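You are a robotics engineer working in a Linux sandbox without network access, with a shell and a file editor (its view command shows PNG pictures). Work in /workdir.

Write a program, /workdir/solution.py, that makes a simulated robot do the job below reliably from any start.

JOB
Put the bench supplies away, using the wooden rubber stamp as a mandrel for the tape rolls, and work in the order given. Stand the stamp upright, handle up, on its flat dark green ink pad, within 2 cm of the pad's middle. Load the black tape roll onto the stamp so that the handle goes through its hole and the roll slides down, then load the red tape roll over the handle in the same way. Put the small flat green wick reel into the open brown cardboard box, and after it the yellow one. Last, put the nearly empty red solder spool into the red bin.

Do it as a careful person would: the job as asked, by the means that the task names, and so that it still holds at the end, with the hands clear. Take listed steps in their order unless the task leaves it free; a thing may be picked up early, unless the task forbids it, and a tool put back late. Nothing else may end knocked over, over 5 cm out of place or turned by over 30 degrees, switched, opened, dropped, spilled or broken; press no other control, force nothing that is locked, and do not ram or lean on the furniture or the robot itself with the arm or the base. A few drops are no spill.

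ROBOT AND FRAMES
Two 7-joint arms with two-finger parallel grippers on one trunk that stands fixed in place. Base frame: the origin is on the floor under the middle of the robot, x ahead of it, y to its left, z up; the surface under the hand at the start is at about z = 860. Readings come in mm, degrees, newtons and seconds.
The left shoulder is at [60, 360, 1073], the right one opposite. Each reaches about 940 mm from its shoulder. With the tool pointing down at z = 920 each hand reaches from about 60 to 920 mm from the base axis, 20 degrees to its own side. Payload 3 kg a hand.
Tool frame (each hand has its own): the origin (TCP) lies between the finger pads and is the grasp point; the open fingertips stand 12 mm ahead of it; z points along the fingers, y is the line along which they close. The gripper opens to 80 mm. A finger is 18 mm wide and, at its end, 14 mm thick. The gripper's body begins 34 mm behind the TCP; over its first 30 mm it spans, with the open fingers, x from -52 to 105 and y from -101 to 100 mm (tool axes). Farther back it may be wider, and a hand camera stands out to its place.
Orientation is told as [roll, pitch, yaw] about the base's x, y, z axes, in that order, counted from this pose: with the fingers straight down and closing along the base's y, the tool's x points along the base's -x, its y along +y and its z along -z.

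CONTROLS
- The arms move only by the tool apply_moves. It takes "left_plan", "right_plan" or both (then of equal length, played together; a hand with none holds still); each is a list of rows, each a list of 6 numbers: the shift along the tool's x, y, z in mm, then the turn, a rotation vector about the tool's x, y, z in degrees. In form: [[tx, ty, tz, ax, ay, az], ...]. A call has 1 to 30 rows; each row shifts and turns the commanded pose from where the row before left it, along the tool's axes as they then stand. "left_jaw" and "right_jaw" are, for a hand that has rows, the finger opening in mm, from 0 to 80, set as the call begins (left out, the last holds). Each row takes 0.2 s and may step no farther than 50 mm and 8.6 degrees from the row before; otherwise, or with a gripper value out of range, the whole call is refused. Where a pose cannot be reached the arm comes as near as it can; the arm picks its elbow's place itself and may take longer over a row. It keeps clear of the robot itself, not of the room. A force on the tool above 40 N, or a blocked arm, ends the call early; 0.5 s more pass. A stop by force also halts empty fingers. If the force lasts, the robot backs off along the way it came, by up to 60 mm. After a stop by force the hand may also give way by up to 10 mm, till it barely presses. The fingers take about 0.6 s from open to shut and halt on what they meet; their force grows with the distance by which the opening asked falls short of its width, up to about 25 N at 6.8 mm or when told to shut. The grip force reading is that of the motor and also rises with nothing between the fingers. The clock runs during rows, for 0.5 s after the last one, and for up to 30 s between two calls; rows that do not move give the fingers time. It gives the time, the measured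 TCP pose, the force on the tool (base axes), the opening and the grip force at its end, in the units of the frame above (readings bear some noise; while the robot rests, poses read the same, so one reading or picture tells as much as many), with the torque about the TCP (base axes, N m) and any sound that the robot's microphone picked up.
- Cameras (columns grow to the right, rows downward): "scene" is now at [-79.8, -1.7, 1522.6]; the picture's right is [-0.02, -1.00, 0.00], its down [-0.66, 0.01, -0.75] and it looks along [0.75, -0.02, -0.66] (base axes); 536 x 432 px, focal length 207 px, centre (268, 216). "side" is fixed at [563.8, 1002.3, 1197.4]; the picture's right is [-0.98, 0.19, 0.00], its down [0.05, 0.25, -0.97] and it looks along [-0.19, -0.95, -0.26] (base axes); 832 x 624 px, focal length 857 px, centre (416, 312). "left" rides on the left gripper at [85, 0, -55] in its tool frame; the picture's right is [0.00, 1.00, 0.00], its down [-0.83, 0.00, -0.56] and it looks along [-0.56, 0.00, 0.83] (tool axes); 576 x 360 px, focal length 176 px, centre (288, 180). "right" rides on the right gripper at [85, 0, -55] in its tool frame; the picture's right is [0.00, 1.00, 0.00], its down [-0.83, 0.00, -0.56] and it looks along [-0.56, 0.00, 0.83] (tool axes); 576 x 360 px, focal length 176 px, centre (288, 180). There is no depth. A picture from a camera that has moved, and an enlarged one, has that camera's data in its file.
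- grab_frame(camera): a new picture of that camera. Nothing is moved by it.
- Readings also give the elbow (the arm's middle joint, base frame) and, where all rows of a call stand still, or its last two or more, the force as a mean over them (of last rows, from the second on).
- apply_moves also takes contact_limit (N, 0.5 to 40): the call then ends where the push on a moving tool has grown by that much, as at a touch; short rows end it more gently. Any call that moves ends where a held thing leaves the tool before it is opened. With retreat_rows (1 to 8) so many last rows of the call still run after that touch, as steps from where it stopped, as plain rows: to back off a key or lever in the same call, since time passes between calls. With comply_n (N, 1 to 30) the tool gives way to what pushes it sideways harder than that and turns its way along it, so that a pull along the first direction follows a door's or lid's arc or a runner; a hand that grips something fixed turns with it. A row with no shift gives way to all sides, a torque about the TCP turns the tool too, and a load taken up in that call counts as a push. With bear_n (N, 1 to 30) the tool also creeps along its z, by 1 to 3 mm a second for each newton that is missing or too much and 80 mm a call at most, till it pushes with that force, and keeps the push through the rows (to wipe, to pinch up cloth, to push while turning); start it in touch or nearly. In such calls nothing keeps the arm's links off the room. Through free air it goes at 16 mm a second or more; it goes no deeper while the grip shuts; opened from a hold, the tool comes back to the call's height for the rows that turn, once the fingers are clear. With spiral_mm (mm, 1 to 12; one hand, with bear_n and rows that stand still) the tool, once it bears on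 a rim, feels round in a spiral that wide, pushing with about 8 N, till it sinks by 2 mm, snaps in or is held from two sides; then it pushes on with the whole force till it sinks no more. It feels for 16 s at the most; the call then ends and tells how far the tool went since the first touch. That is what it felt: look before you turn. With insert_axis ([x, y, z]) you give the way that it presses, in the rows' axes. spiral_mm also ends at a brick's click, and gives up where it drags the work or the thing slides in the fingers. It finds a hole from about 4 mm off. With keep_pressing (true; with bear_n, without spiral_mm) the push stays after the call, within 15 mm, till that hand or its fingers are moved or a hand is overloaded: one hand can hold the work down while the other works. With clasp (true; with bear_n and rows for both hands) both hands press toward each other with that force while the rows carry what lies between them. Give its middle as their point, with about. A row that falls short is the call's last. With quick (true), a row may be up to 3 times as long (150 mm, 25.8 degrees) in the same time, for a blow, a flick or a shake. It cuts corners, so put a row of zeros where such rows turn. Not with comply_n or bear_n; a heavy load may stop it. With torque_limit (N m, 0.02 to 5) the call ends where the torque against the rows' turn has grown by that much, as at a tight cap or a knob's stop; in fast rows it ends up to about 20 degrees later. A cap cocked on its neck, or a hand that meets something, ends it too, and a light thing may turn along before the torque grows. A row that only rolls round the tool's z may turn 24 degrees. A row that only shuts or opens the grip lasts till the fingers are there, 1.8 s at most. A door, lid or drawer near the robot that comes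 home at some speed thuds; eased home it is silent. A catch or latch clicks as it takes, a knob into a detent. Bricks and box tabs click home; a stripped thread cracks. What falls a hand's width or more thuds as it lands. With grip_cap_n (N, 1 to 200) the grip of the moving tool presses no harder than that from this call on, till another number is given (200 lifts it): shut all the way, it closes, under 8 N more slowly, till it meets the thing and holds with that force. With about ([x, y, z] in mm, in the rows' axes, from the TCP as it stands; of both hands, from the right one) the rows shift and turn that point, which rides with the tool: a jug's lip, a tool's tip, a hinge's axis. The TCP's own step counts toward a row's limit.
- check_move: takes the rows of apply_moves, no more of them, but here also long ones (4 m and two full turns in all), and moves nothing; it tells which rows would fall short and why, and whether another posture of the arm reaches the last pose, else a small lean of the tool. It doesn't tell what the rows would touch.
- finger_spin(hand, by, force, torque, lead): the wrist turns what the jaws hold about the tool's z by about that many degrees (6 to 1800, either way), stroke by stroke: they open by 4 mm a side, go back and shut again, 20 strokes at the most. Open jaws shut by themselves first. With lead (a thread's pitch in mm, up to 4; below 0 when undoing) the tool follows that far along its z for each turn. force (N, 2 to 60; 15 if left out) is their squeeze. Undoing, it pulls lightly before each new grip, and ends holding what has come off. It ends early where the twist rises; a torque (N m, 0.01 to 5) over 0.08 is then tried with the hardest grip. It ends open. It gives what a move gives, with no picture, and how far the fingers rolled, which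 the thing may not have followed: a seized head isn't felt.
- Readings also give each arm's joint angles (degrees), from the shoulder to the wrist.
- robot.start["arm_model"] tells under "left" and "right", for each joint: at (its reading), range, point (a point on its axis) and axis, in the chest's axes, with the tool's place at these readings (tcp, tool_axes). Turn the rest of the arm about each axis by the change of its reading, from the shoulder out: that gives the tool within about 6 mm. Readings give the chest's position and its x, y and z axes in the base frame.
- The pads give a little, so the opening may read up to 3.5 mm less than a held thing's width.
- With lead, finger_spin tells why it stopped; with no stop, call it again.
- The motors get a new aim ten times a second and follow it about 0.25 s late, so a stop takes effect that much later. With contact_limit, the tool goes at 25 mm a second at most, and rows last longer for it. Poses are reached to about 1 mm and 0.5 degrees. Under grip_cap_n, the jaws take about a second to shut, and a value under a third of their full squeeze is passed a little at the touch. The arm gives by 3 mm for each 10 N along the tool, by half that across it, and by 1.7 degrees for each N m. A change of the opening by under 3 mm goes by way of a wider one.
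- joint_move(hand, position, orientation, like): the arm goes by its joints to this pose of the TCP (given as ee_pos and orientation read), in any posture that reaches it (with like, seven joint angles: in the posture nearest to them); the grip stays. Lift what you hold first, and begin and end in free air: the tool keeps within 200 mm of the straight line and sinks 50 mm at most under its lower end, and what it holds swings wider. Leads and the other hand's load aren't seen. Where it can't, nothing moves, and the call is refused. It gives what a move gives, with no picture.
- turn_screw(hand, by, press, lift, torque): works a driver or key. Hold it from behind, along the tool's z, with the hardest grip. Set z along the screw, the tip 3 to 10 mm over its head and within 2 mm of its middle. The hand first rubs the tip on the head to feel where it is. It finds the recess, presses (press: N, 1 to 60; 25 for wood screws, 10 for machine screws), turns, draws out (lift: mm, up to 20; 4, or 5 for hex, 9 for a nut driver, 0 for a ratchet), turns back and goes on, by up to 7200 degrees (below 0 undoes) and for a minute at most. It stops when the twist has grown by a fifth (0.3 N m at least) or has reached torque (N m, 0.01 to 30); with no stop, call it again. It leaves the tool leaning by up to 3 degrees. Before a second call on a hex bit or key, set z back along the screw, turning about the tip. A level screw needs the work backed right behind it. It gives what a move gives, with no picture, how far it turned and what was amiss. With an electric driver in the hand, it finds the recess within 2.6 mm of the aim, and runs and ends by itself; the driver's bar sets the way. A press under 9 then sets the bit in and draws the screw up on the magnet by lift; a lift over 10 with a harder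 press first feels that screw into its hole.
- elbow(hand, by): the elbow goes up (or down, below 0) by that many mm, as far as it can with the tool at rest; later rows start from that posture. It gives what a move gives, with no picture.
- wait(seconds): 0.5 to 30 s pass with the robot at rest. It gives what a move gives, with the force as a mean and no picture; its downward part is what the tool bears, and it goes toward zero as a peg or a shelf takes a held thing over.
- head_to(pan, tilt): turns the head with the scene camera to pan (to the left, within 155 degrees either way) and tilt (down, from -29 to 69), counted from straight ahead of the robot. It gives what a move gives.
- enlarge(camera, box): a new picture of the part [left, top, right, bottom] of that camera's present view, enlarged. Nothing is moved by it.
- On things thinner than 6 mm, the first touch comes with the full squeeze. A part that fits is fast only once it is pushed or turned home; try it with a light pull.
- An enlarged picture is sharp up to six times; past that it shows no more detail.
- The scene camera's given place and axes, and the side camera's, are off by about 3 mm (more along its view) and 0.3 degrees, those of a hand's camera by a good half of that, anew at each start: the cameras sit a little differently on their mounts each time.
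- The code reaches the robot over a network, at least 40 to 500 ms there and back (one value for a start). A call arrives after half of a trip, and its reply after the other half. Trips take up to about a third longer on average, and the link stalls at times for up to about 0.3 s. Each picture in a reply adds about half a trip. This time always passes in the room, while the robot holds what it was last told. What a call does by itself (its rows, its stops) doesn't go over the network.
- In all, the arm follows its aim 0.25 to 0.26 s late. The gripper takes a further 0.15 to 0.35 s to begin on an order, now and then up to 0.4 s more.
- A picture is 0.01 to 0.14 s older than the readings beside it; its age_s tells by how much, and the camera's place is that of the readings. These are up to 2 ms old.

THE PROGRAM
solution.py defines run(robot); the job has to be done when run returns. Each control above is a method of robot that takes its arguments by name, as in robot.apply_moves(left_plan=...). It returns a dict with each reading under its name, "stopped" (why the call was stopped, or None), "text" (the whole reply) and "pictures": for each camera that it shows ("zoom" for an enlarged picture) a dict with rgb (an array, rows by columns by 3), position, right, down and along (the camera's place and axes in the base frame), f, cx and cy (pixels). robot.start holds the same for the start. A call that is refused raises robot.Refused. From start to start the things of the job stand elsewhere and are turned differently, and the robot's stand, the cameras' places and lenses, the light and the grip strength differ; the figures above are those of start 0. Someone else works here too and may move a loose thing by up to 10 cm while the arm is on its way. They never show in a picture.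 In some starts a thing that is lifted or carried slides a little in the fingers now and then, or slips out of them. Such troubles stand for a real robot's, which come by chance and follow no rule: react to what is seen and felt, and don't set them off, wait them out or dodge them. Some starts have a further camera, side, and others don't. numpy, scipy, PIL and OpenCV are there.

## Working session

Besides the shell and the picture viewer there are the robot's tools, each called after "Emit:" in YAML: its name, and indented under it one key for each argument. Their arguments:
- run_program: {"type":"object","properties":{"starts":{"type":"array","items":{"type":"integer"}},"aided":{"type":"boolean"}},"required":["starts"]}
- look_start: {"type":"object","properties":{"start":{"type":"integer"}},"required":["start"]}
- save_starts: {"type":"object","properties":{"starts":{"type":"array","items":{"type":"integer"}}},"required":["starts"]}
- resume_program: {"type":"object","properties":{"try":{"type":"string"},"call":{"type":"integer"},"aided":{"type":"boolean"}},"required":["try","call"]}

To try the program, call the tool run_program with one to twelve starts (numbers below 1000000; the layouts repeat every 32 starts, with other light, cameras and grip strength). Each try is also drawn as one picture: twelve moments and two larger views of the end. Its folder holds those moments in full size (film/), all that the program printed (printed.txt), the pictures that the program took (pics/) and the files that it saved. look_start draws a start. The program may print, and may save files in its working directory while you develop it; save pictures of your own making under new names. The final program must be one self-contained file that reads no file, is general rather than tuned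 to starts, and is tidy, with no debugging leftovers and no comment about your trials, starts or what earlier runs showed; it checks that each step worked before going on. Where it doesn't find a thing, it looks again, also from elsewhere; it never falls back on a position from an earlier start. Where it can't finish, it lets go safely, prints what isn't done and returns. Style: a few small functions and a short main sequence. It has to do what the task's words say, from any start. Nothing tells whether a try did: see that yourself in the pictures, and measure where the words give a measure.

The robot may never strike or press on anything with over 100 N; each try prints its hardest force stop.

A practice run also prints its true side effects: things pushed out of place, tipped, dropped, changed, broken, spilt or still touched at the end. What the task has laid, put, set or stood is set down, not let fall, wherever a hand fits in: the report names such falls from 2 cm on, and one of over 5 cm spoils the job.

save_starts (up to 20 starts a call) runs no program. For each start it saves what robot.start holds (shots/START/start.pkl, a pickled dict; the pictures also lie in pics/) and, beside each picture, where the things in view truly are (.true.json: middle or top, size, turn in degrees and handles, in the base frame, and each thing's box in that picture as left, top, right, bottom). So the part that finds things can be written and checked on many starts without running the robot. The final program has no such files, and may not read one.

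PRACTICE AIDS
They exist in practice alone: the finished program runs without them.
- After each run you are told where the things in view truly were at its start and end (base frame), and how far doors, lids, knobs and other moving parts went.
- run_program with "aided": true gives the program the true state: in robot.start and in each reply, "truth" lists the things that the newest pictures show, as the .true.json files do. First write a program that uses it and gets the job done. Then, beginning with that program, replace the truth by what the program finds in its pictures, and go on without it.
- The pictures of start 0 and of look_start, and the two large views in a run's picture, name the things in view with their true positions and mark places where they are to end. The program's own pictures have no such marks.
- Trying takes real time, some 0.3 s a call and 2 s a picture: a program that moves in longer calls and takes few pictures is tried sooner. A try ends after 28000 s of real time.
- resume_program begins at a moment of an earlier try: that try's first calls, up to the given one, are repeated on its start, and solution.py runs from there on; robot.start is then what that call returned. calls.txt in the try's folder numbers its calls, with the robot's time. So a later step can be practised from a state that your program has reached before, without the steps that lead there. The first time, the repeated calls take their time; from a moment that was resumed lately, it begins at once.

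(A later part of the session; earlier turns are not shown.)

```bash
cd /workdir/dev; cat parts/e_job.py parts/z_debug.py; cat lib.py common.py mont.py build.sh
```

```text
# ---------------------------------------------------------------- planning

def best_pose(cell, arm, hold, foot, gap):
    """Of the hand poses that have the thing's foot at that point, the one with the most room, and that room."""
    poses = [hold.hand(foot, yaw) for yaw in arm.middle_yaw(foot) + np.arange(-145, 146, 5)]
    poses = np.array([pose for pose in poses if arm.reaches(pose) and arm.reaches(at_height(pose, HOVER))])
    if not len(poses):
        return None, -100.0
    room = clearance(from_tool(hand_underside(gap), poses), cell.obstacles_at(hold.name, foot))
    best = np.argmax(np.minimum(room, 12) + 0.02 * room - 0.01 * np.abs(poses[:, 5]))
    return poses[best], room[best]


def plan_release(cell, arm, hold, foot):
    return best_pose(cell, arm, hold, foot, GRIPS[hold.name].width + 8)


def goal_of(cell, step):
    return cell.poses[step.target][:3] + [0, 0, step.rise]


Plan = namedtuple("Plan", "merit grasp room")


def plan_grasp(cell, arm, step):
    """A grasp with room for the hand, if possible also at the goal; the hand leans only where it must."""
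    name, grip, plans = step.thing, GRIPS[step.thing], []
    for pitch in (0, -12, 12) if name == "stamp" else (0, -10, 10, -20, 20):
        hold = Hold(name, np.zeros(6), np.array([0, 0, grip.height + abs(pitch) / 10, 0, pitch, 0]))
        grasp, room = best_pose(cell, arm, hold, cell.poses[name], grip.opening)
        room_there = plan_release(cell, arm, hold, goal_of(cell, step))[1]
        merit = 3 * min(room, 4) + min(room, 10) + np.clip(room_there, -4, 10) - 0.25 * abs(pitch)
        plans.append(Plan(merit, grasp, room))
        if room > 10 and room_there > 4:
            break
    return max(plans, key=lambda plan: plan.merit)


def choose_arm(cell, step):
    def merit(arm):
        stretch = max(apart(arm.shoulder, cell.poses[name]) for name in (step.thing, step.target))
        return plan_grasp(cell, arm, step).merit - stretch / 40

    return max(cell.arms, key=merit)


def free_spot(cell, arm, near):
    """A clear place on the bench for the held thing, close to the given point."""
    (x0, x1), (y0, y1) = cell.area()
    spots = block(np.arange(x0 + 60, x1, 15), np.arange(y0, y1, 15), (BENCH,))
    spots = spots[[apart(spot, arm.shoulder) < 750 and arm.side * spot[1] > -200 for spot in spots]]
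    room = np.min([beside(spots, part) for part in cell.obstacles(cell.hold.name)], axis=0)
    return spots[np.argmax(np.minimum(room, 75) - 0.1 * np.hypot(*(spots - near[:3]).T[:2]))]


def vantage(arm, pose):
    """A hand pose from which the camera sees the place under the given one past the held thing."""
    for turn in sorted(range(-120, 121, 20), key=abs):
        yaw = pose[5] + turn
        shifted = pose + [50 * np.cos(np.radians(yaw)), 50 * np.sin(np.radians(yaw)), 0, 0, 0, turn]
        if arm.reaches(at_height(shifted, HOVER)):
            return shifted
    return pose


# ---------------------------------------------------------------- handling

def pick(cell, arm, step):
    """Comes down on a thing by stages, checking at each that it is still there; true once it is gripped."""
    name, grip = step.thing, GRIPS[step.thing]
    grasp = plan_grasp(cell, arm, step).grasp
    if grasp is None or not arm.travel(at_height(grasp, HOVER), jaw=grip.opening):
        return False
    if not cell.watch(arm, name):
        arm.travel(at_height(grasp, HOVER + 80))
        if not cell.observe(arm, name):
            cell.survey([name])
        return False
    _, grasp, room = plan_grasp(cell, arm, step)
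    if room < 1 or not arm.travel(at_height(grasp, HOVER)):
        return False
    for z, options in ((top(name, cell.poses[name]) + 25, {}), (grasp[2], {"step": 5, "contact_limit": 6})):
        before = cell.poses[name]
        if not arm.settle(at_height(grasp, z), **options) or not cell.watch(arm, name):
            return False
        if apart(before, cell.poses[name]) > 5:
            return False
        grasp[:2] += (cell.poses[name] - before)[:2]
    if arm.jaws(0, grip_cap_n=grip.force) or abs(arm.gap - grip.width) > 5:
        arm.jaws(grip.opening)
        return False
    cell.hold = Hold(name, cell.poses[name], arm.pose)
    cell.hold.offset[1] = 0
    return True


def carry(cell, arm, goal, least):
    """Takes the held thing to over the goal, as low as the things on the way allow; true if it gets there."""
    name = cell.hold.name
    load = np.vstack([part for _, part in posed(name, cell.hold.thing(arm.pose))])
    outline = np.vstack([hand_underside(arm.gap), (load - arm.pose[:3]) @ tool_axes(arm.pose)])
    route = from_tool(outline, np.linspace(at_height(arm.pose, 0), at_height(goal, 0), 40)).reshape(-1, 3)
    height = BENCH + 20 - route[:, 2].min()
    for part in cell.obstacles(name)[:-1]:
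        height = max(height, part[:, 2].max() + 12 - route[beside(route, part) < 15, 2].min(initial=np.inf))
    height = max(height, least)
    if height > arm.pose[2] + 3 and arm.move(at_height(arm.pose, height), step=15):
        return False
    return arm.settle(at_height(goal, height), within=2, step=30)


def set_down(cell, arm, foot):
    """Lowers the held thing on to that point until it touches, and lets go; true if it did."""
    name, grip = cell.hold.name, GRIPS[cell.hold.name]
    yaw, start = arm.pose[5], arm.pose[2]
    goal = cell.hold.hand(foot, yaw)
    if not arm.settle(at_height(goal, start), within=0.8):
        return False
    if arm.settle(at_height(goal, goal[2] + 7), step=4, contact_limit=3):
        arm.move(at_height(goal, goal[2] - 12), step=1, contact_limit=2)
    if arm.gap < grip.width - 6:
        return False
    if arm.pose[2] > goal[2] + 6:
        arm.move(at_height(arm.pose, start), step=10)
        return False
    cell.poses[name] = np.r_[cell.hold.thing(arm.pose)[:2], foot[2], cell.hold.thing(arm.pose)[3], 0, 0]
    cell.hold = None
    arm.jaws(grip.opening if name == "stamp" else grip.width + 8)
    return True


def deliver(cell, arm, step):
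    """Brings the held thing over its target, as that is now seen, and sets it down; true if it did."""
    for _ in range(4):
        release, room = plan_release(cell, arm, cell.hold, goal_of(cell, step))
        if room < 1:
            return False
        least = max(950, top(step.target, cell.poses[step.target]) + 32)
        if not carry(cell, arm, vantage(arm, release), least) or not cell.watch(arm, step.target):
            return False
        target, foot = cell.poses[step.target], goal_of(cell, step)
        release, room = plan_release(cell, arm, cell.hold, foot)
        if room < 1 or not carry(cell, arm, release, arm.pose[2]):
            return False
        cell.observe(arm, step.target)
        if apart(target, cell.poses[step.target]) < 6 and set_down(cell, arm, foot):
            return True
        if arm.gap < GRIPS[step.thing].width - 6:
            return False
    return False


def put_aside(cell, arm, near):
    """Frees the hand: sets the held thing down on the open bench, or notes where it slipped out."""
    name = cell.hold.name
    for _ in range(4):
        if arm.gap < GRIPS[name].width - 6:
            break
        spot = free_spot(cell, arm, near)
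        release, _ = plan_release(cell, arm, cell.hold, spot)
        if release is not None and carry(cell, arm, release, 0) and set_down(cell, arm, spot):
            return
    cell.poses[name] = np.r_[cell.hold.thing(arm.pose)[:2], BENCH, 0, 0, 0]
    cell.hold = None


def in_place(cell, arm, step):
    """Looks from above whether the thing rests where the step wants it."""
    arm.travel(at_height(arm.pose, HOVER))
    cell.support[step.thing] = step.target
    view = arm.look()
    if cell.notice(view, step.thing) and cell.notice(view, step.target):
        if apart(cell.poses[step.thing], cell.poses[step.target]) < step.slack:
            return True
    del cell.support[step.thing]
    return False


def do_step(cell, step):
    for _ in range(10):
        arm = cell.take(choose_arm(cell, step))
        if not pick(cell, arm, step):
            continue
        if not deliver(cell, arm, step):
            put_aside(cell, arm, (cell.poses[step.thing] + cell.poses[step.target]) / 2)
        elif in_place(cell, arm, step):
            return True
    return False


def run(robot):
    cell = Cell(robot)
    missing = cell.survey(THINGS)
    left = list(STEPS)
    while left and not missing and do_step(cell, left[0]):
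        left.pop(0)
    for arm in cell.arms:
        arm.park()
    if missing:
        print("Not found:", ", ".join(missing))
    for step in left:
        print(f"Not done: {step.thing} to {step.target}")


# ================================================================ development only
import pickle as _pk, time as _tm, traceback as _tb
np.set_printoptions(linewidth=200, suppress=True)
_S = {"clock": 0, "truth": {}, "log": [], "cell": None, "depth": 0}
_FULL = {'bin': 'reject bin', 'box': 'shipping box', 'spool': 'nearly empty solder spool', 'red tape': 'insulating tape', 'black tape': 'insulating tape', 'pad': 'ink pad', 'green reel': 'desoldering wick reel', 'yellow reel': 'desoldering wick reel', 'stamp': 'rubber stamp'}


def _say(*a):
    print(f"{_S['clock']:6.1f} " + "  " * _S["depth"], *a)


def _err(name, pose):
    c = [t for t in _S["truth"] if t["name"] == _FULL.get(name)]
    if not c: return ""
    pts = np.vstack([p for _, p in posed(name, pose)])
    mid = from_mid = posed(name, pose)[0][1].mean(0) * 0 + pose[:3] + Rotation.from_euler("ZY", pose[4:], degrees=True).apply([0, 0, top(name, np.zeros(6)) / 2])
    t = min(c, key=lambda t: np.linalg.norm(mid - t["centre"]))
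    return f"ERR {(mid - t['centre']).round(1)} truetilt {t.get('tilt')}"


class _Robot:
    def __init__(s, r): s.r, s.start = r, r.start
    def __getattr__(s, k):
        f = getattr(s.r, k)
        if k == "Refused": return f
        def g(**a):
            r = f(**a)
            _S["clock"] = r.get("clock", _S["clock"]); _S["reply"] = r
            if r.get("pictures"): _S["truth"] = r.get("truth") or []; _S["pic"] = list(r["pictures"].values())[0]
            return r
        return g


def _wrap(owner, name, show, head=None):
    f = owner[name] if isinstance(owner, dict) else getattr(owner, name)
    def g(*a, **k):
        if head: _say(">", name, head(*a, **k)); _S["depth"] += 1
        try: r = f(*a, **k)
        finally:
            if head: _S["depth"] -= 1
        s = show(r, *a, **k)
        if s is not None: _say(name, s)
        return r
    if isinstance(owner, dict): owner[name] = g
    else: setattr(owner, name, g)


def _look(r, arm):
    c = _S["cell"]
    _S["log"].append(dict(clock=_S["clock"], hand=arm.name, pose=arm.pose.copy(), gap=arm.gap, eye=r.eye.copy(), truth=_S["truth"], poses=dict(c.poses), support=dict(c.support), held=c.hold and c.hold.name,
                          pic={k: v for k, v in _S["pic"].items() if k != "rgb"}, png=cv2.imencode(".png", _S["pic"]["rgb"])[1]))
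    return f"#{len(_S['log']) - 1} {arm.name} mount {np.median(arm.mount_errors, axis=0).round(1) if arm.mount_errors else None} n={len(arm.mount_errors)}"


_Q = [0]
_wrap(Match, "quality", lambda r, *a: _Q.__setitem__(0, r))
_wrap(globals(), "search", lambda r, v, n, *a: (_Q.__setitem__(0, r[1]), f"{n} q {r[1]:.2f}")[1])
_wrap(Arm, "move", lambda r, s, *g, **k: f"{s.name[0]} {g[-1].round(1)} err {(s.pose - g[-1]).round(1)} gap {s.gap} F {_S['reply'][s.name + '_wrist_force']} {k} " + ("STOP " + r[:80] if r else ""))
_wrap(Arm, "look", _look)
_wrap(Cell, "__init__", lambda r, s, *a: _S.__setitem__("cell", s))
_wrap(Cell, "notice", lambda r, s, v, n, **k: (f"{n} {r} q {_Q[0]:.2f} " + (f"{s.poses[n].round(1)} {_err(n, s.poses[n])}" if n in s.poses else "")) if k.get("anywhere", True) else None)
_wrap(Cell, "notice_held", lambda r, s, v, a: f"{s.hold.name} {r} q {_Q[0]:.2f} off {s.hold.offset.round(1)} pitch {s.hold.pitch:.1f} {_err(s.hold.name, s.poses[s.hold.name])}")
_wrap(globals(), "best_pose", lambda r, c, a, n, *x: f"{a.name[0]} {n.name} {None if r[0] is None else r[0].round(0)} room {r[1]:.1f}")
for _n in ("pick", "deliver", "put_aside", "in_place", "do_step", "set_down"):
    _wrap(globals(), _n, lambda r, *a, **k: f"RESULT {r} {[x for x in a if isinstance(x, (str, tuple))]}", lambda *a, **k: [x for x in a if isinstance(x, (str, tuple))])
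_wrap(Cell, "survey", lambda r, *a: f"RESULT missing {r}", lambda s, w: w)
_run = run


def run(robot):
    t = _tm.process_time()
    try:
        _run(_Robot(robot))
    except Exception:
        print("EXCEPTION", _tb.format_exc())
    _say("END cpu", round(_tm.process_time() - t))
    _pk.dump(_S["log"], open("log.pkl", "wb"))
    print("\n" * 3000)
import glob
from mont import *
exec(''.join(open(f).read() for f in sorted(glob.glob('/workdir/dev/parts/[a-y]_*.py'))))
np.set_printoptions(linewidth=200,suppress=True)
FULL={'bin':'reject bin','box':'shipping box','spool':'nearly empty solder spool','red tape':'insulating tape','black tape':'insulating tape','pad':'ink pad','green reel':'desoldering wick reel','yellow reel':'desoldering wick reel','stamp':'rubber stamp'}
def tpose(t): return np.array([*t['centre'][:2],t['foot_top_z'][0],t['yaw'],0,0],float)
class Fake:
    def __init__(s,st): s.start=st
    def grab_frame(s,camera): return {'pictures':{camera:s.start['pictures'][camera]}}
def entry_view(e):
    p=dict(e['pic'],rgb=cv2.imdecode(e['png'],1)); v=View(p); v.eye=e['eye']; v.rgb=p['rgb']
    for part in hand_outline(e['gap']): fill(v.open,v.project(from_tool(part,e['pose'])),0)
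    return v
def overlay(v,things,k=1):
    im=cv2.resize(v.rgb,None,fx=k,fy=k,interpolation=cv2.INTER_CUBIC)
    for n,pose in things:
        for c,q in posed(n,pose):
            if (((q-v.eye)@v.axes[2])>20).all(): cv2.polylines(im,[cv2.convexHull(np.int32((v.project(q)*k-.5)*16))],True,(0,0,255),1,cv2.LINE_AA,4)
    return im
import pickle, json, glob, os, numpy as np
def load(s):
    return pickle.load(open(f'/workdir/shots/{s}/start.pkl','rb'))
def truth(s):
    out={}
    for f in glob.glob(f'/workdir/shots/{s}/pics/*.true.json'):
        for t in json.load(open(f))['things']:
            out[(t['name'],tuple(t['centre']))]=t
    return list(out.values())
import cv2
def pic(path):
    j=json.load(open(path+'.json'))
    p={k:(np.array(v) if isinstance(v,list) else v) for k,v in j.items()}
    p['rgb']=cv2.imread(path+'.png')[...,::-1].copy(); return p
def ray(p,u,v): return p['along']+p['right']*(u-p['cx'])/p['f']+p['down']*(v-p['cy'])/p['f']
def hit(p,u,v,axis,val):
    d=ray(p,u,v); return p['position']+d*(val-p['position'][axis])/d[axis]
def proj(p,P):
    d=np.asarray(P,float)-p['position']; z=d@p['along']
    return np.stack([p['cx']+p['f']*(d@p['right'])/z,p['cy']+p['f']*(d@p['down'])/z],-1)
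def ortho(p,x0,x1,y0,y1,z=860,s=1.):
    X,Y=np.meshgrid(np.arange(x1,x0,-s),np.arange(y1,y0,-s),indexing='ij')
    uv=proj(p,np.stack([X,Y,np.full_like(X,z)],-1)).astype(np.float32)
    return cv2.remap(p['rgb'],uv[...,0]-.5,uv[...,1]-.5,cv2.INTER_LINEAR)
def Bof(s): return np.array([x for x in truth(s) if x['name']=='belt switch'][0]['centre'][:2]+[860.])
import sys, cv2, numpy as np
from common import *
def grid(ims,cols):
    h=max(i.shape[0] for i in ims); w=max(i.shape[1] for i in ims)
    rows=-(-len(ims)//cols)
    out=np.zeros((rows*h,cols*w,3),np.uint8)
    for k,i in enumerate(ims):
        out[k//cols*h:k//cols*h+i.shape[0],k%cols*w:k%cols*w+i.shape[1]]=i
    return out
def save(name,im): cv2.imwrite('/workdir/dev/'+name,im[...,::-1])
#!/bin/bash
cd /workdir/dev
if [ "$1" = final ]; then cat parts/[a-y]_*.py > ../solution.py; else cat parts/[a-z]_*.py > ../solution.py; fi
python -c "import ast;ast.parse(open('/workdir/solution.py').read())" && wc -l ../solution.py
```

```bash
cd /workdir/runs/007_start9; ls . film; grep -v '^$' printed.txt | cut -c1-190 | head -120
```

```text
.:
calls.txt
film
film.png
log.pkl
pics
printed.txt
solution.py

film:
00_0s.png
01_29s.png
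02_50s.png
03_75s.png
04_105s.png
05_138s.png
06_172s.png
07_219s.png
08_274s.png
09_340s.png
10_423s.png
11_507s.png
   0.0  > survey ['panel', 'bin', 'box', 'spool', 'red tape', 'black tape', 'pad', 'green reel', 'yellow reel', 'stamp']
   1.8    move l [ 430.  480. 1170.    0.    0.    0.] err [-2.7  0.8  0.3 -0.2 -0.2 -0.1] gap 80.0 F [1.1, -1.0, 0.0] {'jaw': 80} 
   3.4    move r [ 520. -380. 1170.    0.    0.    0.] err [-1.6  0.6 -1.4  0.2  0.   0. ] gap 80.0 F [1.4, -0.2, 0.8] {'jaw': 80} 
   3.4    look #0 right mount [-0.6 -1.   1.9] n=1
   3.4    search panel q 0.87
   3.4    notice panel True q 0.87 [ 778.2 -636.   860.     0.     0.     0. ] 
   3.4    search bin q 0.92
   3.4    notice bin True q 0.92 [ 605.2 -428.2  860.   -19.     0.     0. ] ERR [ 2.2 -1.2  0.5] truetilt 0
   3.4    search box q 0.91
   3.4    notice box True q 0.91 [677.5 -92.  860.   63.    0.    0. ] ERR [ 2.5 -1.   0. ] truetilt 0
   3.4    search spool q 0.82
   3.4    notice spool True q 0.82 [ 493. -319.  860.    0.    0.    0.] ERR [1.  0.  0.1] truetilt 0
   3.4    search red tape q 0.82
   3.4    notice red tape True q 0.82 [699. 106. 860.   0.   0.   0.] ERR [2.  0.  0.5] truetilt 0
   3.4    search black tape q 0.71
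   3.4    notice black tape True q 0.71 [701.5 242.  860.    0.    0.    0. ] ERR [ 3.5 -3.   0.5] truetilt 0
   3.4    search pad q 0.36
   3.4    notice pad False q 0.36 
   3.4    search green reel q 0.77
   3.4    notice green reel True q 0.77 [463.2  45.8 860.    0.    0.    0. ] ERR [ 2.2 -0.2  0.5] truetilt 0
   3.4    search yellow reel q 0.70
   3.4    notice yellow reel True q 0.70 [609.5  20.5 860.    0.    0.    0. ] ERR [ 2.5 -0.5  0.5] truetilt 0
   3.4    search stamp q 0.85
   3.4    notice stamp True q 0.85 [547.8  80.5 860.   53.    0.    0. ] ERR [ 2.8 -0.5  0. ] truetilt 0
   7.4    move r [ 520. -120. 1170.    0.    0.    0.] err [ 0.   0.5  0.4 -0.2  0.  -0.1] gap 80.0 F [-0.4, -0.7, -0.1] {'jaw': 80} 
   7.4    look #1 right mount [-0.6 -0.3  2.3] n=2
   7.4    search pad q 0.80
   7.4    notice pad True q 0.80 [556.8 262.  860.  160.5   0.    0. ] ERR [2.8 0.  0.2] truetilt 0
   7.4  survey RESULT missing []
   7.4  > do_step [Step(thing='stamp', target='pad', rise=10.5, slack=8)]
   7.4    best_pose l stamp [548.  80. 889.   0.   0. -10.] room 39.1
   7.4    best_pose l stamp [557. 262. 900.   0.   0.  -1.] room 50.0
   7.4    best_pose r stamp [548.  80. 889.   0.   0. -13.] room 41.5
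   7.4    best_pose r stamp None room -100.0
   7.4    best_pose r stamp [548.  80. 890.   0. -12. -13.] room 39.7
   7.4    best_pose r stamp None room -100.0
   7.4    best_pose r stamp [548.  80. 890.   0.  12. -13.] room 38.6
   7.4    best_pose r stamp None room -100.0
  11.2    move r [ 430. -480. 1170.    0.    0.    0.] err [-0.9 -1.7  0.9  0.2 -0.1  0.1] gap 80.0 F [-0.1, 0.3, -0.1] {'jaw': 80} 
  11.2    > pick [Step(thing='stamp', target='pad', rise=10.5, slack=8)]
  11.2      best_pose l stamp [548.  80. 889.   0.   0. -10.] room 39.1
  11.2      best_pose l stamp [557. 262. 900.   0.   0.  -1.] room 50.0
  15.2      move l [ 547.8   80.5 1000.     0.     0.    -9.8] err [1.1 2.2 1.3 0.3 0.1 0.4] gap 49.9 F [-0.7, -0.1, 0.0] {'jaw': 50} 
  15.2      look #2 left mount None n=0
  15.2      notice stamp True q 0.90 [546.8  79.5 860.   46.    0.    0. ] ERR [ 1.8 -1.5  0. ] truetilt 0
  15.2      best_pose l stamp [547.  80. 889.   0.   0. -15.] room 42.7
  15.2      best_pose l stamp [555. 264. 900.   0.   0.  -1.] room 50.0
  17.4      move l [ 546.8   79.5 1000.     0.     0.   -15. ] err [ 0.6 -1.8 -1.2  0.   0.1 -0.3] gap 49.9 F [0.1, 0.1, 0.5] {'jaw': None} 
  18.4      move l [546.8  79.5 945.    0.    0.  -15. ] err [ 2.5 -0.5 -1.4  0.   0.1  0.2] gap 49.9 F [-0.8, 0.4, -1.0] {} 
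  19.2      move l [546.8  79.5 945.    0.    0.  -15. ] err [ 0.   0.2 -0.5  0.   0.1  0.2] gap 49.9 F [-0.3, -0.7, 0.7] {} 
  19.2      look #3 left mount None n=0
  19.2      notice stamp True q 0.90 [547.5  79.  860.   46.    0.    0. ] ERR [ 2.5 -2.   0. ] truetilt 0
  22.6      move l [547.5  79.  889.    0.    0.  -15. ] err [-1.8  0.7 -0.2  0.  -0.2 -0.1] gap 49.9 F [-1.4, 0.0, -0.5] {'step': 5, 'contact_limit': 6} 
  23.4      move l [547.5  79.  889.    0.    0.  -15. ] err [ 0.7  0.2  0.   0.  -0.2 -0.1] gap 49.9 F [0.3, -0.2, 0.3] {'step': 5, 'contact_limit': 6} 
  23.4      look #4 left mount None n=0
  23.4      notice stamp True q 0.87 [548.8  79.  860.   44.5   0.    0. ] ERR [ 3.8 -2.   0. ] truetilt 0
  26.7      move l [548.2  79.2 889.    0.   -0.2 -15.1] err [ 0.  -0.1 -0.1  0.   0.   0. ] gap 11.3 F [-0.6, 0.2, 0.1] {'jaw': 0.0, 'grip_cap_n': 15} 
  26.7    pick RESULT True [Step(thing='stamp', target='pad', rise=10.5, slack=8)]
  26.7    > deliver [Step(thing='stamp', target='pad', rise=10.5, slack=8)]
  26.7      best_pose l stamp [554. 265. 899.   0.  -0.  -1.] room 50.0
  28.5      move l [548.2  79.1 950.    0.   -0.2 -15.1] err [-0.4 -0.3  0.1  0.   0.1 -0. ] gap 11.3 F [0.4, 0.5, -0.7] {'step': 15} 
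  31.0      move l [604.2 264.2 950.    0.   -0.2  -0.9] err [ 0.1 -0.7 -1.5 -0.1  0.  -0.1] gap 11.3 F [-0.1, -0.5, -1.0] {'step': 30} 
  31.0      look #5 left mount None n=0
  31.0      notice_held stamp True q 0.92 off [-6.  -1.5 28.9] pitch -0.2 ERR [ 9.3 -1.2  0.6] truetilt 0
  31.0      notice pad True q 0.96 [553.5 261.  860.  160.5   0.    0. ] ERR [-0.5 -1.   0.2] truetilt 0
  31.0      look #6 left mount None n=0
  31.0      notice_held stamp True q 0.90 off [-6.5 -1.  28.9] pitch -0.2 ERR [ 9.8 -0.7  0.6] truetilt 0
  31.0      notice pad True q 0.96 [553.5 261.  860.  160.    0.    0. ] ERR [-0.5 -1.   0.2] truetilt 0
  31.0      best_pose l stamp [547. 262. 899.   0.  -0.  -1.] room 50.0
  33.0      move l [547.  262.2 948.5   0.   -0.2  -1.3] err [-0.2 -0.2  2.3 -0.1  0.   0.3] gap 11.3 F [0.0, 0.7, 0.0] {'step': 30} 
  33.8      move l [547.  262.2 948.5   0.   -0.2  -1.3] err [ 0.  -0.1 -0.1 -0.1  0.1 -0.2] gap 11.3 F [0.2, -0.3, -0.5] {'step': 30} 
  33.8      look #7 left mount None n=0
  33.8      notice_held stamp True q 0.92 off [-6.2 -1.5 28.9] pitch -0.2 ERR [ 9.3 -1.6  0.5] truetilt 0
  33.8      notice pad True q 0.88 [555.  260.8 860.  160.    0.    0. ] ERR [ 1.  -1.2  0.2] truetilt 0
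  33.8      > set_down []
  35.5        move l [547.2 262.7 948.4   0.   -0.2  -1.5] err [ 0.1  0.9 -0.4  0.2  0.   0.1] gap 11.3 F [-0.2, -0.8, -0.9] {} 
  36.3        move l [547.2 262.7 948.4   0.   -0.2  -1.5] err [-0.2 -0.1  0.5  0.2  0.   0.1] gap 11.3 F [0.3, 0.0, 0.8] {} 
  39.6        move l [547.2 262.7 906.4   0.   -0.2  -1.5] err [ 0.5  0.2 -1.2 -0.3  0.1  0. ] gap 11.3 F [0.3, -0.8, -0.7] {'step': 4, 'contact_limit': 3} 
  41.1        move l [547.2 262.7 906.4   0.   -0.2  -1.5] err [ 0.6  0.   0.   0.1  0.  -0.3] gap 11.3 F [-0.4, -0.1, -0.1] {'step': 4, 'contact_limit': 3} 
  43.4        move l [547.2 262.7 887.4   0.   -0.2  -1.5] err [ 0.2 -0.4 12.1  0.1  0.1 -0.3] gap 11.3 F [-0.2, 0.0, -1.5] {'step': 1, 'contact_limit': 2} STOP stopped in row 9 (left hand):
  45.0        move l [547.4 262.3 899.5   0.1  -0.1  -1.8] err [ 0.   0.1  0.   0.   0.  -0. ] gap 50.5 F [0.2, -0.1, -0.1] {'jaw': 50.0} 
  45.0      set_down RESULT True []
  45.0    deliver RESULT True [Step(thing='stamp', target='pad', rise=10.5, slack=8)]
  45.0    > in_place [Step(thing='stamp', target='pad', rise=10.5, slack=8)]
  46.8      move l [ 547.4  262.4 1000.     0.1   -0.1   -1.8] err [-0.1 -0.2 -1.8  0.   0.   0. ] gap 50.5 F [-0.6, 0.8, -0.6] {'step': 20} 
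  47.6      move l [ 547.4  262.4 1000.     0.1   -0.1   -1.8] err [-0.1 -0.2  0.7  0.  -0.1  0. ] gap 50.5 F [0.5, -0.8, 0.3] {'jaw': None} 
  47.6      look #8 left mount None n=0
  47.6      notice stamp True q 0.90 [546.1 261.2 870.5  56.8   0.    0. ] ERR [ 2.1 -0.8  0.5] truetilt 0
  47.6      notice pad True q 0.78 [554.8 260.8 860.  160.5   0.    0. ] ERR [ 0.8 -1.2  0.2] truetilt 0
  47.6    in_place RESULT False [Step(thing='stamp', target='pad', rise=10.5, slack=8)]
  47.6    best_pose l stamp [546. 261. 900.   0.   0.  -1.] room 50.0
  47.6    best_pose l stamp [555. 261. 900.   0.   0.  -1.] room 50.0
  47.6    best_pose r stamp None room -100.0
  47.6    best_pose r stamp None room -100.0
  47.6    best_pose r stamp None room -100.0
  47.6    best_pose r stamp None room -100.0
  47.6    best_pose r stamp None room -100.0
  47.6    best_pose r stamp None room -100.0
  47.6    > pick [Step(thing='stamp', target='pad', rise=10.5, slack=8)]
  47.6      best_pose l stamp [546. 261. 900.   0.   0.  -1.] room 50.0
  47.6      best_pose l stamp [555. 261. 900.   0.   0.  -1.] room 50.0
  49.2      move l [ 546.1  261.2 1000.     0.     0.    -1.5] err [-0.8  0.3  0.2  0.1 -0.1  0.2] gap 50.5 F [-0.6, -0.2, 0.1] {'jaw': 50} 
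  49.2      look #9 left mount None n=0
  49.2      notice stamp True q 0.91 [546.6 261.2 870.5  58.8   0.    0. ] ERR [ 2.6 -0.8  0.5] truetilt 0
  49.2      best_pose l stamp [547. 261. 900.   0.   0.  -1.] room 50.0
  49.2      best_pose l stamp [555. 261. 900.   0.   0.  -1.] room 50.0
  50.4      move l [ 546.6  261.2 1000.     0.     0.    -1.5] err [-0.4  0.1  0.5  0.1 -0.1  0.2] gap 50.5 F [1.1, 0.6, -0.8] {'jaw': None} 
  51.4      move l [546.6 261.2 955.5   0.    0.   -1.5] err [-0.  -0.2 -0.4 -0.2  0.1 -0.2] gap 50.5 F [0.0, 0.2, 0.2] {} 
  51.4      look #10 left mount None n=0
  51.4      notice stamp True q 0.91 [547.1 261.2 870.5  58.8   0.    0. ] ERR [ 3.1 -0.8  0.5] truetilt 0
  54.7      move l [547.1 261.2 899.5   0.    0.   -1.5] err [ 0.1 -0.8  0.5 -0.2  0.2 -0.2] gap 50.5 F [-0.6, 0.3, 0.7] {'step': 5, 'contact_limit': 6} 
  54.7      look #11 left mount None n=0
  54.7      notice stamp True q 0.88 [548.9 261.2 870.5  55.8   0.    0. ] ERR [ 4.9 -0.8  0.5] truetilt 0
  57.8      move l [547.2 260.4 900.   -0.2   0.2  -1.7] err [ 0.1  0.5 -0.2  0.5 -0.1  0.5] gap 11.4 F [-0.3, 0.4, 0.1] {'jaw': 0.0, 'grip_cap_n': 15} 
  57.8    pick RESULT True [Step(thing='stamp', target='pad', rise=10.5, slack=8)]
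  57.8    > deliver [Step(thing='stamp', target='pad', rise=10.5, slack=8)]
  57.8      best_pose l stamp [554. 261. 900.   0.   0.  -1.] room 50.0
  59.4      move l [547.3 260.9 950.    0.3   0.1  -1.2] err [ 0.7  0.2  0.1  0.   0.1 -0. ] gap 11.4 F [-1.0, 0.0, -0.2] {'step': 15} 
  60.5      move l [604.4 259.6 950.    0.    0.1  -1.3] err [ 2.   1.4  1.  -0.2 -0.3 -0.3] gap 11.3 F [0.4, 1.0, 0.1] {'step': 30} 
  61.3      move l [604.4 259.6 950.    0.    0.1  -1.3] err [-1.1 -1.5  0.2 -0.1  0.1  0.1] gap 11.3 F [0.5, 0.0, -0.8] {'step': 30} 
```

```bash
cd /workdir/runs/007_start9; grep -v '^$' printed.txt | grep -v best_pose | cut -c1-170 | sed -n '95,200p'
```

```text
  61.3      notice_held stamp True q 0.93 off [-5.6 -1.5 29.3] pitch 0.1 ERR [ 8.8 -2.6  0.9] truetilt 0
  61.3      notice pad True q 0.96 [553.5 261.2 860.  160.    0.    0. ] ERR [-0.5 -0.8  0.2] truetilt 0
  61.3      look #13 left mount None n=0
  61.3      notice_held stamp True q 0.93 off [-4.9 -1.5 29.3] pitch 0.1 ERR [ 8.1 -2.6  0.9] truetilt 0
  61.3      notice pad True q 0.96 [553.2 261.  860.  160.    0.    0. ] ERR [-0.8 -1.   0.2] truetilt 0
  63.6      move l [548.5 262.6 950.2   0.    0.1  -1.3] err [-1.2 -0.5 -1.5 -0.1  0.1 -0.2] gap 11.3 F [-0.2, 1.0, 0.5] {'step': 30} 
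  63.6      look #14 left mount None n=0
  63.6      notice_held stamp True q 0.92 off [-6.1 -1.5 29.3] pitch 0.1 ERR [ 9.3 -1.6  0.4] truetilt 0
  63.6      notice pad True q 0.88 [554.5 261.  860.  161.    0.    0. ] ERR [ 0.5 -1.   0.2] truetilt 0
  63.6      > set_down []
  64.8        move l [547.2 262.7 948.7   0.    0.1  -1.5] err [-0.   0.1  0.4  0.3  0.1  0. ] gap 11.3 F [-0.9, 0.2, -0.3] {} 
  67.6        move l [547.2 262.7 906.8   0.    0.1  -1.5] err [-0.8 -0.2 -0.1 -0.1 -0.1 -0.1] gap 11.3 F [-0.2, -0.3, -0.5] {'step': 4, 'contact_limit': 3} 
  69.9        move l [547.2 262.7 887.8   0.    0.1  -1.5] err [-0.6  0.  12.3 -0.1  0.   0.2] gap 11.3 F [1.0, 0.3, 1.2] {'step': 1, 'contact_limit': 2} STOP stopped in 
  71.3        move l [546.6 262.7 900.1  -0.1   0.1  -1.3] err [ 0.   0.  -0.1  0.   0.   0. ] gap 50.4 F [-0.4, -0.4, -0.8] {'jaw': 50.0} 
  71.3      set_down RESULT True []
  71.3    deliver RESULT True [Step(thing='stamp', target='pad', rise=10.5, slack=8)]
  71.3    > in_place [Step(thing='stamp', target='pad', rise=10.5, slack=8)]
  72.9      move l [ 546.6  262.7 1000.    -0.1    0.1   -1.3] err [0.1 1.5 1.  0.  0.  0. ] gap 50.4 F [0.1, -1.0, -0.4] {'step': 20} 
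  73.7      move l [ 546.6  262.7 1000.    -0.1    0.1   -1.3] err [ 0.5 -0.9 -0.4  0.1  0.   0. ] gap 50.4 F [-0.2, -0.7, -0.1] {'jaw': None} 
  73.7      look #15 left mount None n=0
  73.7      notice stamp False q 0.40 [552.6 261.  870.5  62.7   0.    0. ] ERR [  7.6 -20.  -99.5] truetilt 1
  73.7    in_place RESULT False [Step(thing='stamp', target='pad', rise=10.5, slack=8)]
  73.7    > pick [Step(thing='stamp', target='pad', rise=10.5, slack=8)]
  75.3      move l [ 552.6  261.  1000.     0.     0.    -1.4] err [-0.4 -0.  -0.3  0.   0.1  0.1] gap 50.4 F [-0.4, -0.5, -0.5] {'jaw': 50} 
  75.3      look #16 left mount None n=0
  75.3      search stamp q 0.41
  75.3      notice stamp False q 0.41 [552.6 261.  870.5  62.7   0.    0. ] ERR [  3.6 -20.  -99.5] truetilt 1
  77.7      move l [ 552.6  261.  1080.     0.     0.    -1.4] err [-0.2 -1.2 -1.1 -0.1 -0.1  0.1] gap 50.4 F [-0.4, 0.0, -0.8] {'jaw': None} 
  77.7      look #17 left mount None n=0
  77.7      search stamp q 0.36
  77.7      notice stamp False q 0.36 [552.6 261.  870.5  62.7   0.    0. ] ERR [   2.6  -19.  -178.5] truetilt 1
  77.7      > survey ['stamp']
  81.1        move l [ 430.  480. 1170.    0.    0.    0.] err [-0.9  1.2  0.2 -0.2 -0.1 -0.1] gap 80.1 F [0.0, 0.8, -1.1] {'jaw': 80} 
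  82.5        move r [ 520. -380. 1170.    0.    0.    0.] err [ 0.8 -0.5 -0.2 -0.2  0.2 -0.2] gap 80.0 F [-0.2, 0.2, 0.3] {'jaw': 80} 
  82.5        look #18 right mount [-0.7 -0.9  2.6] n=3
  82.5        search stamp q 0.00
  82.5        notice stamp False q 0.00 [552.6 261.  870.5  62.7   0.    0. ] ERR [ 126.6 -254.  -269.5] truetilt 0
  85.7        move r [ 520. -120. 1170.    0.    0.    0.] err [-0.8  0.5 -0.2 -0.1  0.1 -0.2] gap 80.0 F [0.0, -0.1, 0.5] {'jaw': 80} 
  85.7        look #19 right mount [-0.6 -0.8  2.6] n=4
  85.7        search stamp q 0.00
  85.7        notice stamp False q 0.00 [552.6 261.  870.5  62.7   0.    0. ] ERR [ 126.6 -254.  -269.5] truetilt 0
  89.5        move r [ 430. -480. 1170.    0.    0.    0.] err [ 1.3 -1.8 -1.7  0.2  0.   0.1] gap 80.0 F [-1.0, -0.1, -0.4] {'jaw': 80} 
  90.9        move l [ 520.  380. 1170.    0.    0.    0.] err [1.9 0.3 0.4 0.1 0.1 0. ] gap 80.1 F [0.1, 0.7, -0.6] {'jaw': 80} 
  90.9        look #20 left mount None n=0
  90.9        search stamp q 0.25
  90.9        notice stamp False q 0.25 [552.6 261.  870.5  62.7   0.    0. ] ERR [  33.6 -153.  -269.5] truetilt 0
  94.1        move l [ 520.  120. 1170.    0.    0.    0.] err [-2.1  0.1 -0.3  0.1  0.1  0. ] gap 80.1 F [-0.1, 0.0, -0.7] {'jaw': 80} 
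  94.1        look #21 left mount None n=0
  94.1        search stamp q 0.23
  94.1        notice stamp False q 0.23 [552.6 261.  870.5  62.7   0.    0. ] ERR [  37.6  107.  -269.5] truetilt 0
  97.8        move l [ 430.  480. 1170.    0.    0.    0.] err [ 1.2  1.8 -0.1 -0.2  0.  -0.1] gap 80.1 F [-0.6, 0.6, -0.3] {'jaw': 80} 
  99.7        move r [ 620. -380. 1100.    0.    0.    0.] err [ 0.7  0.9  1.2 -0.1 -0.1  0.2] gap 80.0 F [0.7, -0.1, -0.9] {'jaw': 80} 
  99.7        look #22 right mount [-0.7 -0.7  2.6] n=5
  99.7        search stamp q 0.00
  99.7        notice stamp False q 0.00 [552.6 261.  870.5  62.7   0.    0. ] ERR [ 124.6 -254.  -269.5] truetilt 0
 102.1        move r [ 620. -120. 1100.    0.    0.    0.] err [-0.9  0.4  0.7 -0.2 -0.2  0. ] gap 80.0 F [0.5, -1.0, 0.3] {'jaw': 80} 
 102.1        look #23 right mount [-0.6 -0.7  2.3] n=6
 102.1        search stamp q 0.00
 102.1        notice stamp False q 0.00 [552.6 261.  870.5  62.7   0.    0. ] ERR [ 124.6 -254.  -269.5] truetilt 0
 105.2        move r [ 430. -480. 1170.    0.    0.    0.] err [ 1.2 -0.6 -1.4  0.4  0.  -0.2] gap 80.0 F [-0.5, 0.2, 0.4] {'jaw': 80} 
 107.0        move l [ 620.  380. 1100.    0.    0.    0.] err [ 2.3  0.6 -0.5  0.4  0.   0.1] gap 80.1 F [0.7, 0.4, 0.6] {'jaw': 80} 
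 107.0        look #24 left mount None n=0
 107.0        search stamp q 0.34
 107.0        notice stamp False q 0.34 [552.6 261.  870.5  62.7   0.    0. ] ERR [ -66.4 -154.  -199.5] truetilt 0
 109.5        move l [ 620.  120. 1100.    0.    0.    0.] err [-2.6 -1.8  1.   0.1 -0.1  0.3] gap 80.1 F [-0.2, -0.7, -0.1] {'jaw': 80} 
 110.3        move l [ 620.  120. 1100.    0.    0.    0.] err [ 0.6  0.2  0.1 -0.1 -0.1 -0.2] gap 80.1 F [1.3, 0.1, -0.7] {'jaw': 80} 
 110.3        look #25 left mount [ 1.9  0.  -3. ] n=1
 110.3        search stamp q 0.35
 110.3        notice stamp False q 0.35 [552.6 261.  870.5  62.7   0.    0. ] ERR [ -64.4  107.  -199.5] truetilt 0
 113.7        move l [ 430.  480. 1170.    0.    0.    0.] err [-0.4  1.4 -0.3 -0.3 -0.2 -0.3] gap 80.1 F [0.0, 0.7, -1.3] {'jaw': 80} 
 115.1        move r [ 480. -380. 1060.    0.    0.    0.] err [ 0.  -0.2 -0.5 -0.1  0.2 -0.1] gap 80.0 F [0.1, -0.1, -0.2] {'jaw': 80} 
 115.1        look #26 right mount [-0.7 -0.6  2.3] n=7
 115.1        search stamp q 0.00
 115.1        notice stamp False q 0.00 [552.6 261.  870.5  62.7   0.    0. ] ERR [ 126.6 -255.  -269.5] truetilt 0
 117.4        move r [ 480. -120. 1060.    0.    0.    0.] err [-3.2  1.4 -0.1 -0.2  0.  -0.1] gap 80.0 F [0.0, 0.9, 0.0] {'jaw': 80} 
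 118.2        move r [ 480. -120. 1060.    0.    0.    0.] err [ 0.4 -1.1 -0.4  0.   0.   0. ] gap 80.0 F [1.5, -0.9, 0.1] {'jaw': 80} 
 118.2        look #27 right mount [-0.7 -0.6  2.3] n=7
 118.2        search stamp q 0.00
 118.2        notice stamp False q 0.00 [552.6 261.  870.5  62.7   0.    0. ] ERR [ 125.6 -255.  -269.5] truetilt 0
 121.2        move r [ 430. -480. 1170.    0.    0.    0.] err [ 3.9  0.4  0.3  0.2 -0.1  0.5] gap 80.0 F [0.8, 0.2, 1.0] {'jaw': 80} 
 122.0        move r [ 430. -480. 1170.    0.    0.    0.] err [-0.9 -0.3 -0.2  0.  -0.1 -0.1] gap 80.0 F [0.0, 0.2, -0.5] {'jaw': 80} 
 123.3        move l [ 480.  380. 1060.    0.    0.    0.] err [0.7 0.3 1.  0.  0.4 0.3] gap 80.1 F [0.5, 0.8, 0.0] {'jaw': 80} 
 123.3        look #28 left mount [ 1.9  0.  -3. ] n=1
 123.3        search stamp q 0.50
 123.3        notice stamp False q 0.50 [552.6 261.  870.5  62.7   0.    0. ] ERR [  74.6 -153.  -160.5] truetilt 0
 126.7        move l [ 480.  120. 1060.    0.    0.    0.] err [-1.1 -2.1 -0.6  0.2 -0.3  0.1] gap 80.1 F [-0.1, 0.2, 0.3] {'jaw': 80} 
 126.7        look #29 left mount [ 1.9  0.  -3. ] n=1
 126.7        search stamp q 0.48
 126.7        notice stamp False q 0.48 [552.6 261.  870.5  62.7   0.    0. ] ERR [  76.6  109.  -159.5] truetilt 0
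 126.7      survey RESULT missing ['stamp']
 126.7    pick RESULT False [Step(thing='stamp', target='pad', rise=10.5, slack=8)]
 126.7    > pick [Step(thing='stamp', target='pad', rise=10.5, slack=8)]
 130.3      move l [ 552.6  261.  1000.     0.     0.    -1.4] err [ 3.  -0.2 -1.7 -0.3  0.2 -0.1] gap 50.0 F [-0.1, -0.4, 0.0] {'jaw': 50} 
 131.1      move l [ 552.6  261.  1000.     0.     0.    -1.4] err [-0.7 -0.2 -0.5  0.3  0.1 -0. ] gap 50.0 F [-0.5, -0.1, 0.0] {'jaw': 50} 
 131.1      look #30 left mount [ 1.9  0.  -3. ] n=1
 131.1      search stamp q 0.36
 131.1      notice stamp False q 0.36 [552.6 261.  870.5  62.7   0.    0. ] ERR [-42.4 -82.   29.5] truetilt 85
 132.8      move l [ 552.6  261.  1080.     0.     0.    -1.4] err [-1.1  1.5  0.8 -0.2 -0.2 -0. ] gap 50.0 F [0.1, 0.5, -0.8] {'jaw': None} 
 132.8      look #31 left mount [ 1.9  0.  -3. ] n=1
 132.8      search stamp q 0.43
 132.8      notice stamp False q 0.43 [552.6 261.  870.5  62.7   0.    0. ] ERR [-42.4 -82.   29.5] truetilt 85
 132.8      > survey ['stamp']
 135.5        move l [ 430.  480. 1170.    0.    0.    0.] err [-2.1 -0.4  0.4 -0.1 -0.1  0. ] gap 80.0 F [-0.3, -0.7, -0.4] {'jaw': 80} 
 137.7        move r [ 520. -380. 1170.    0.    0.    0.] err [ 0.  -2.3 -1.4 -0.1  0.1 -0.2] gap 80.0 F [0.0, -0.6, 0.4] {'jaw': 80} 
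 137.7        look #32 right mount [-0.7 -0.6  2.3] n=7
 137.7        search stamp q 0.00
```

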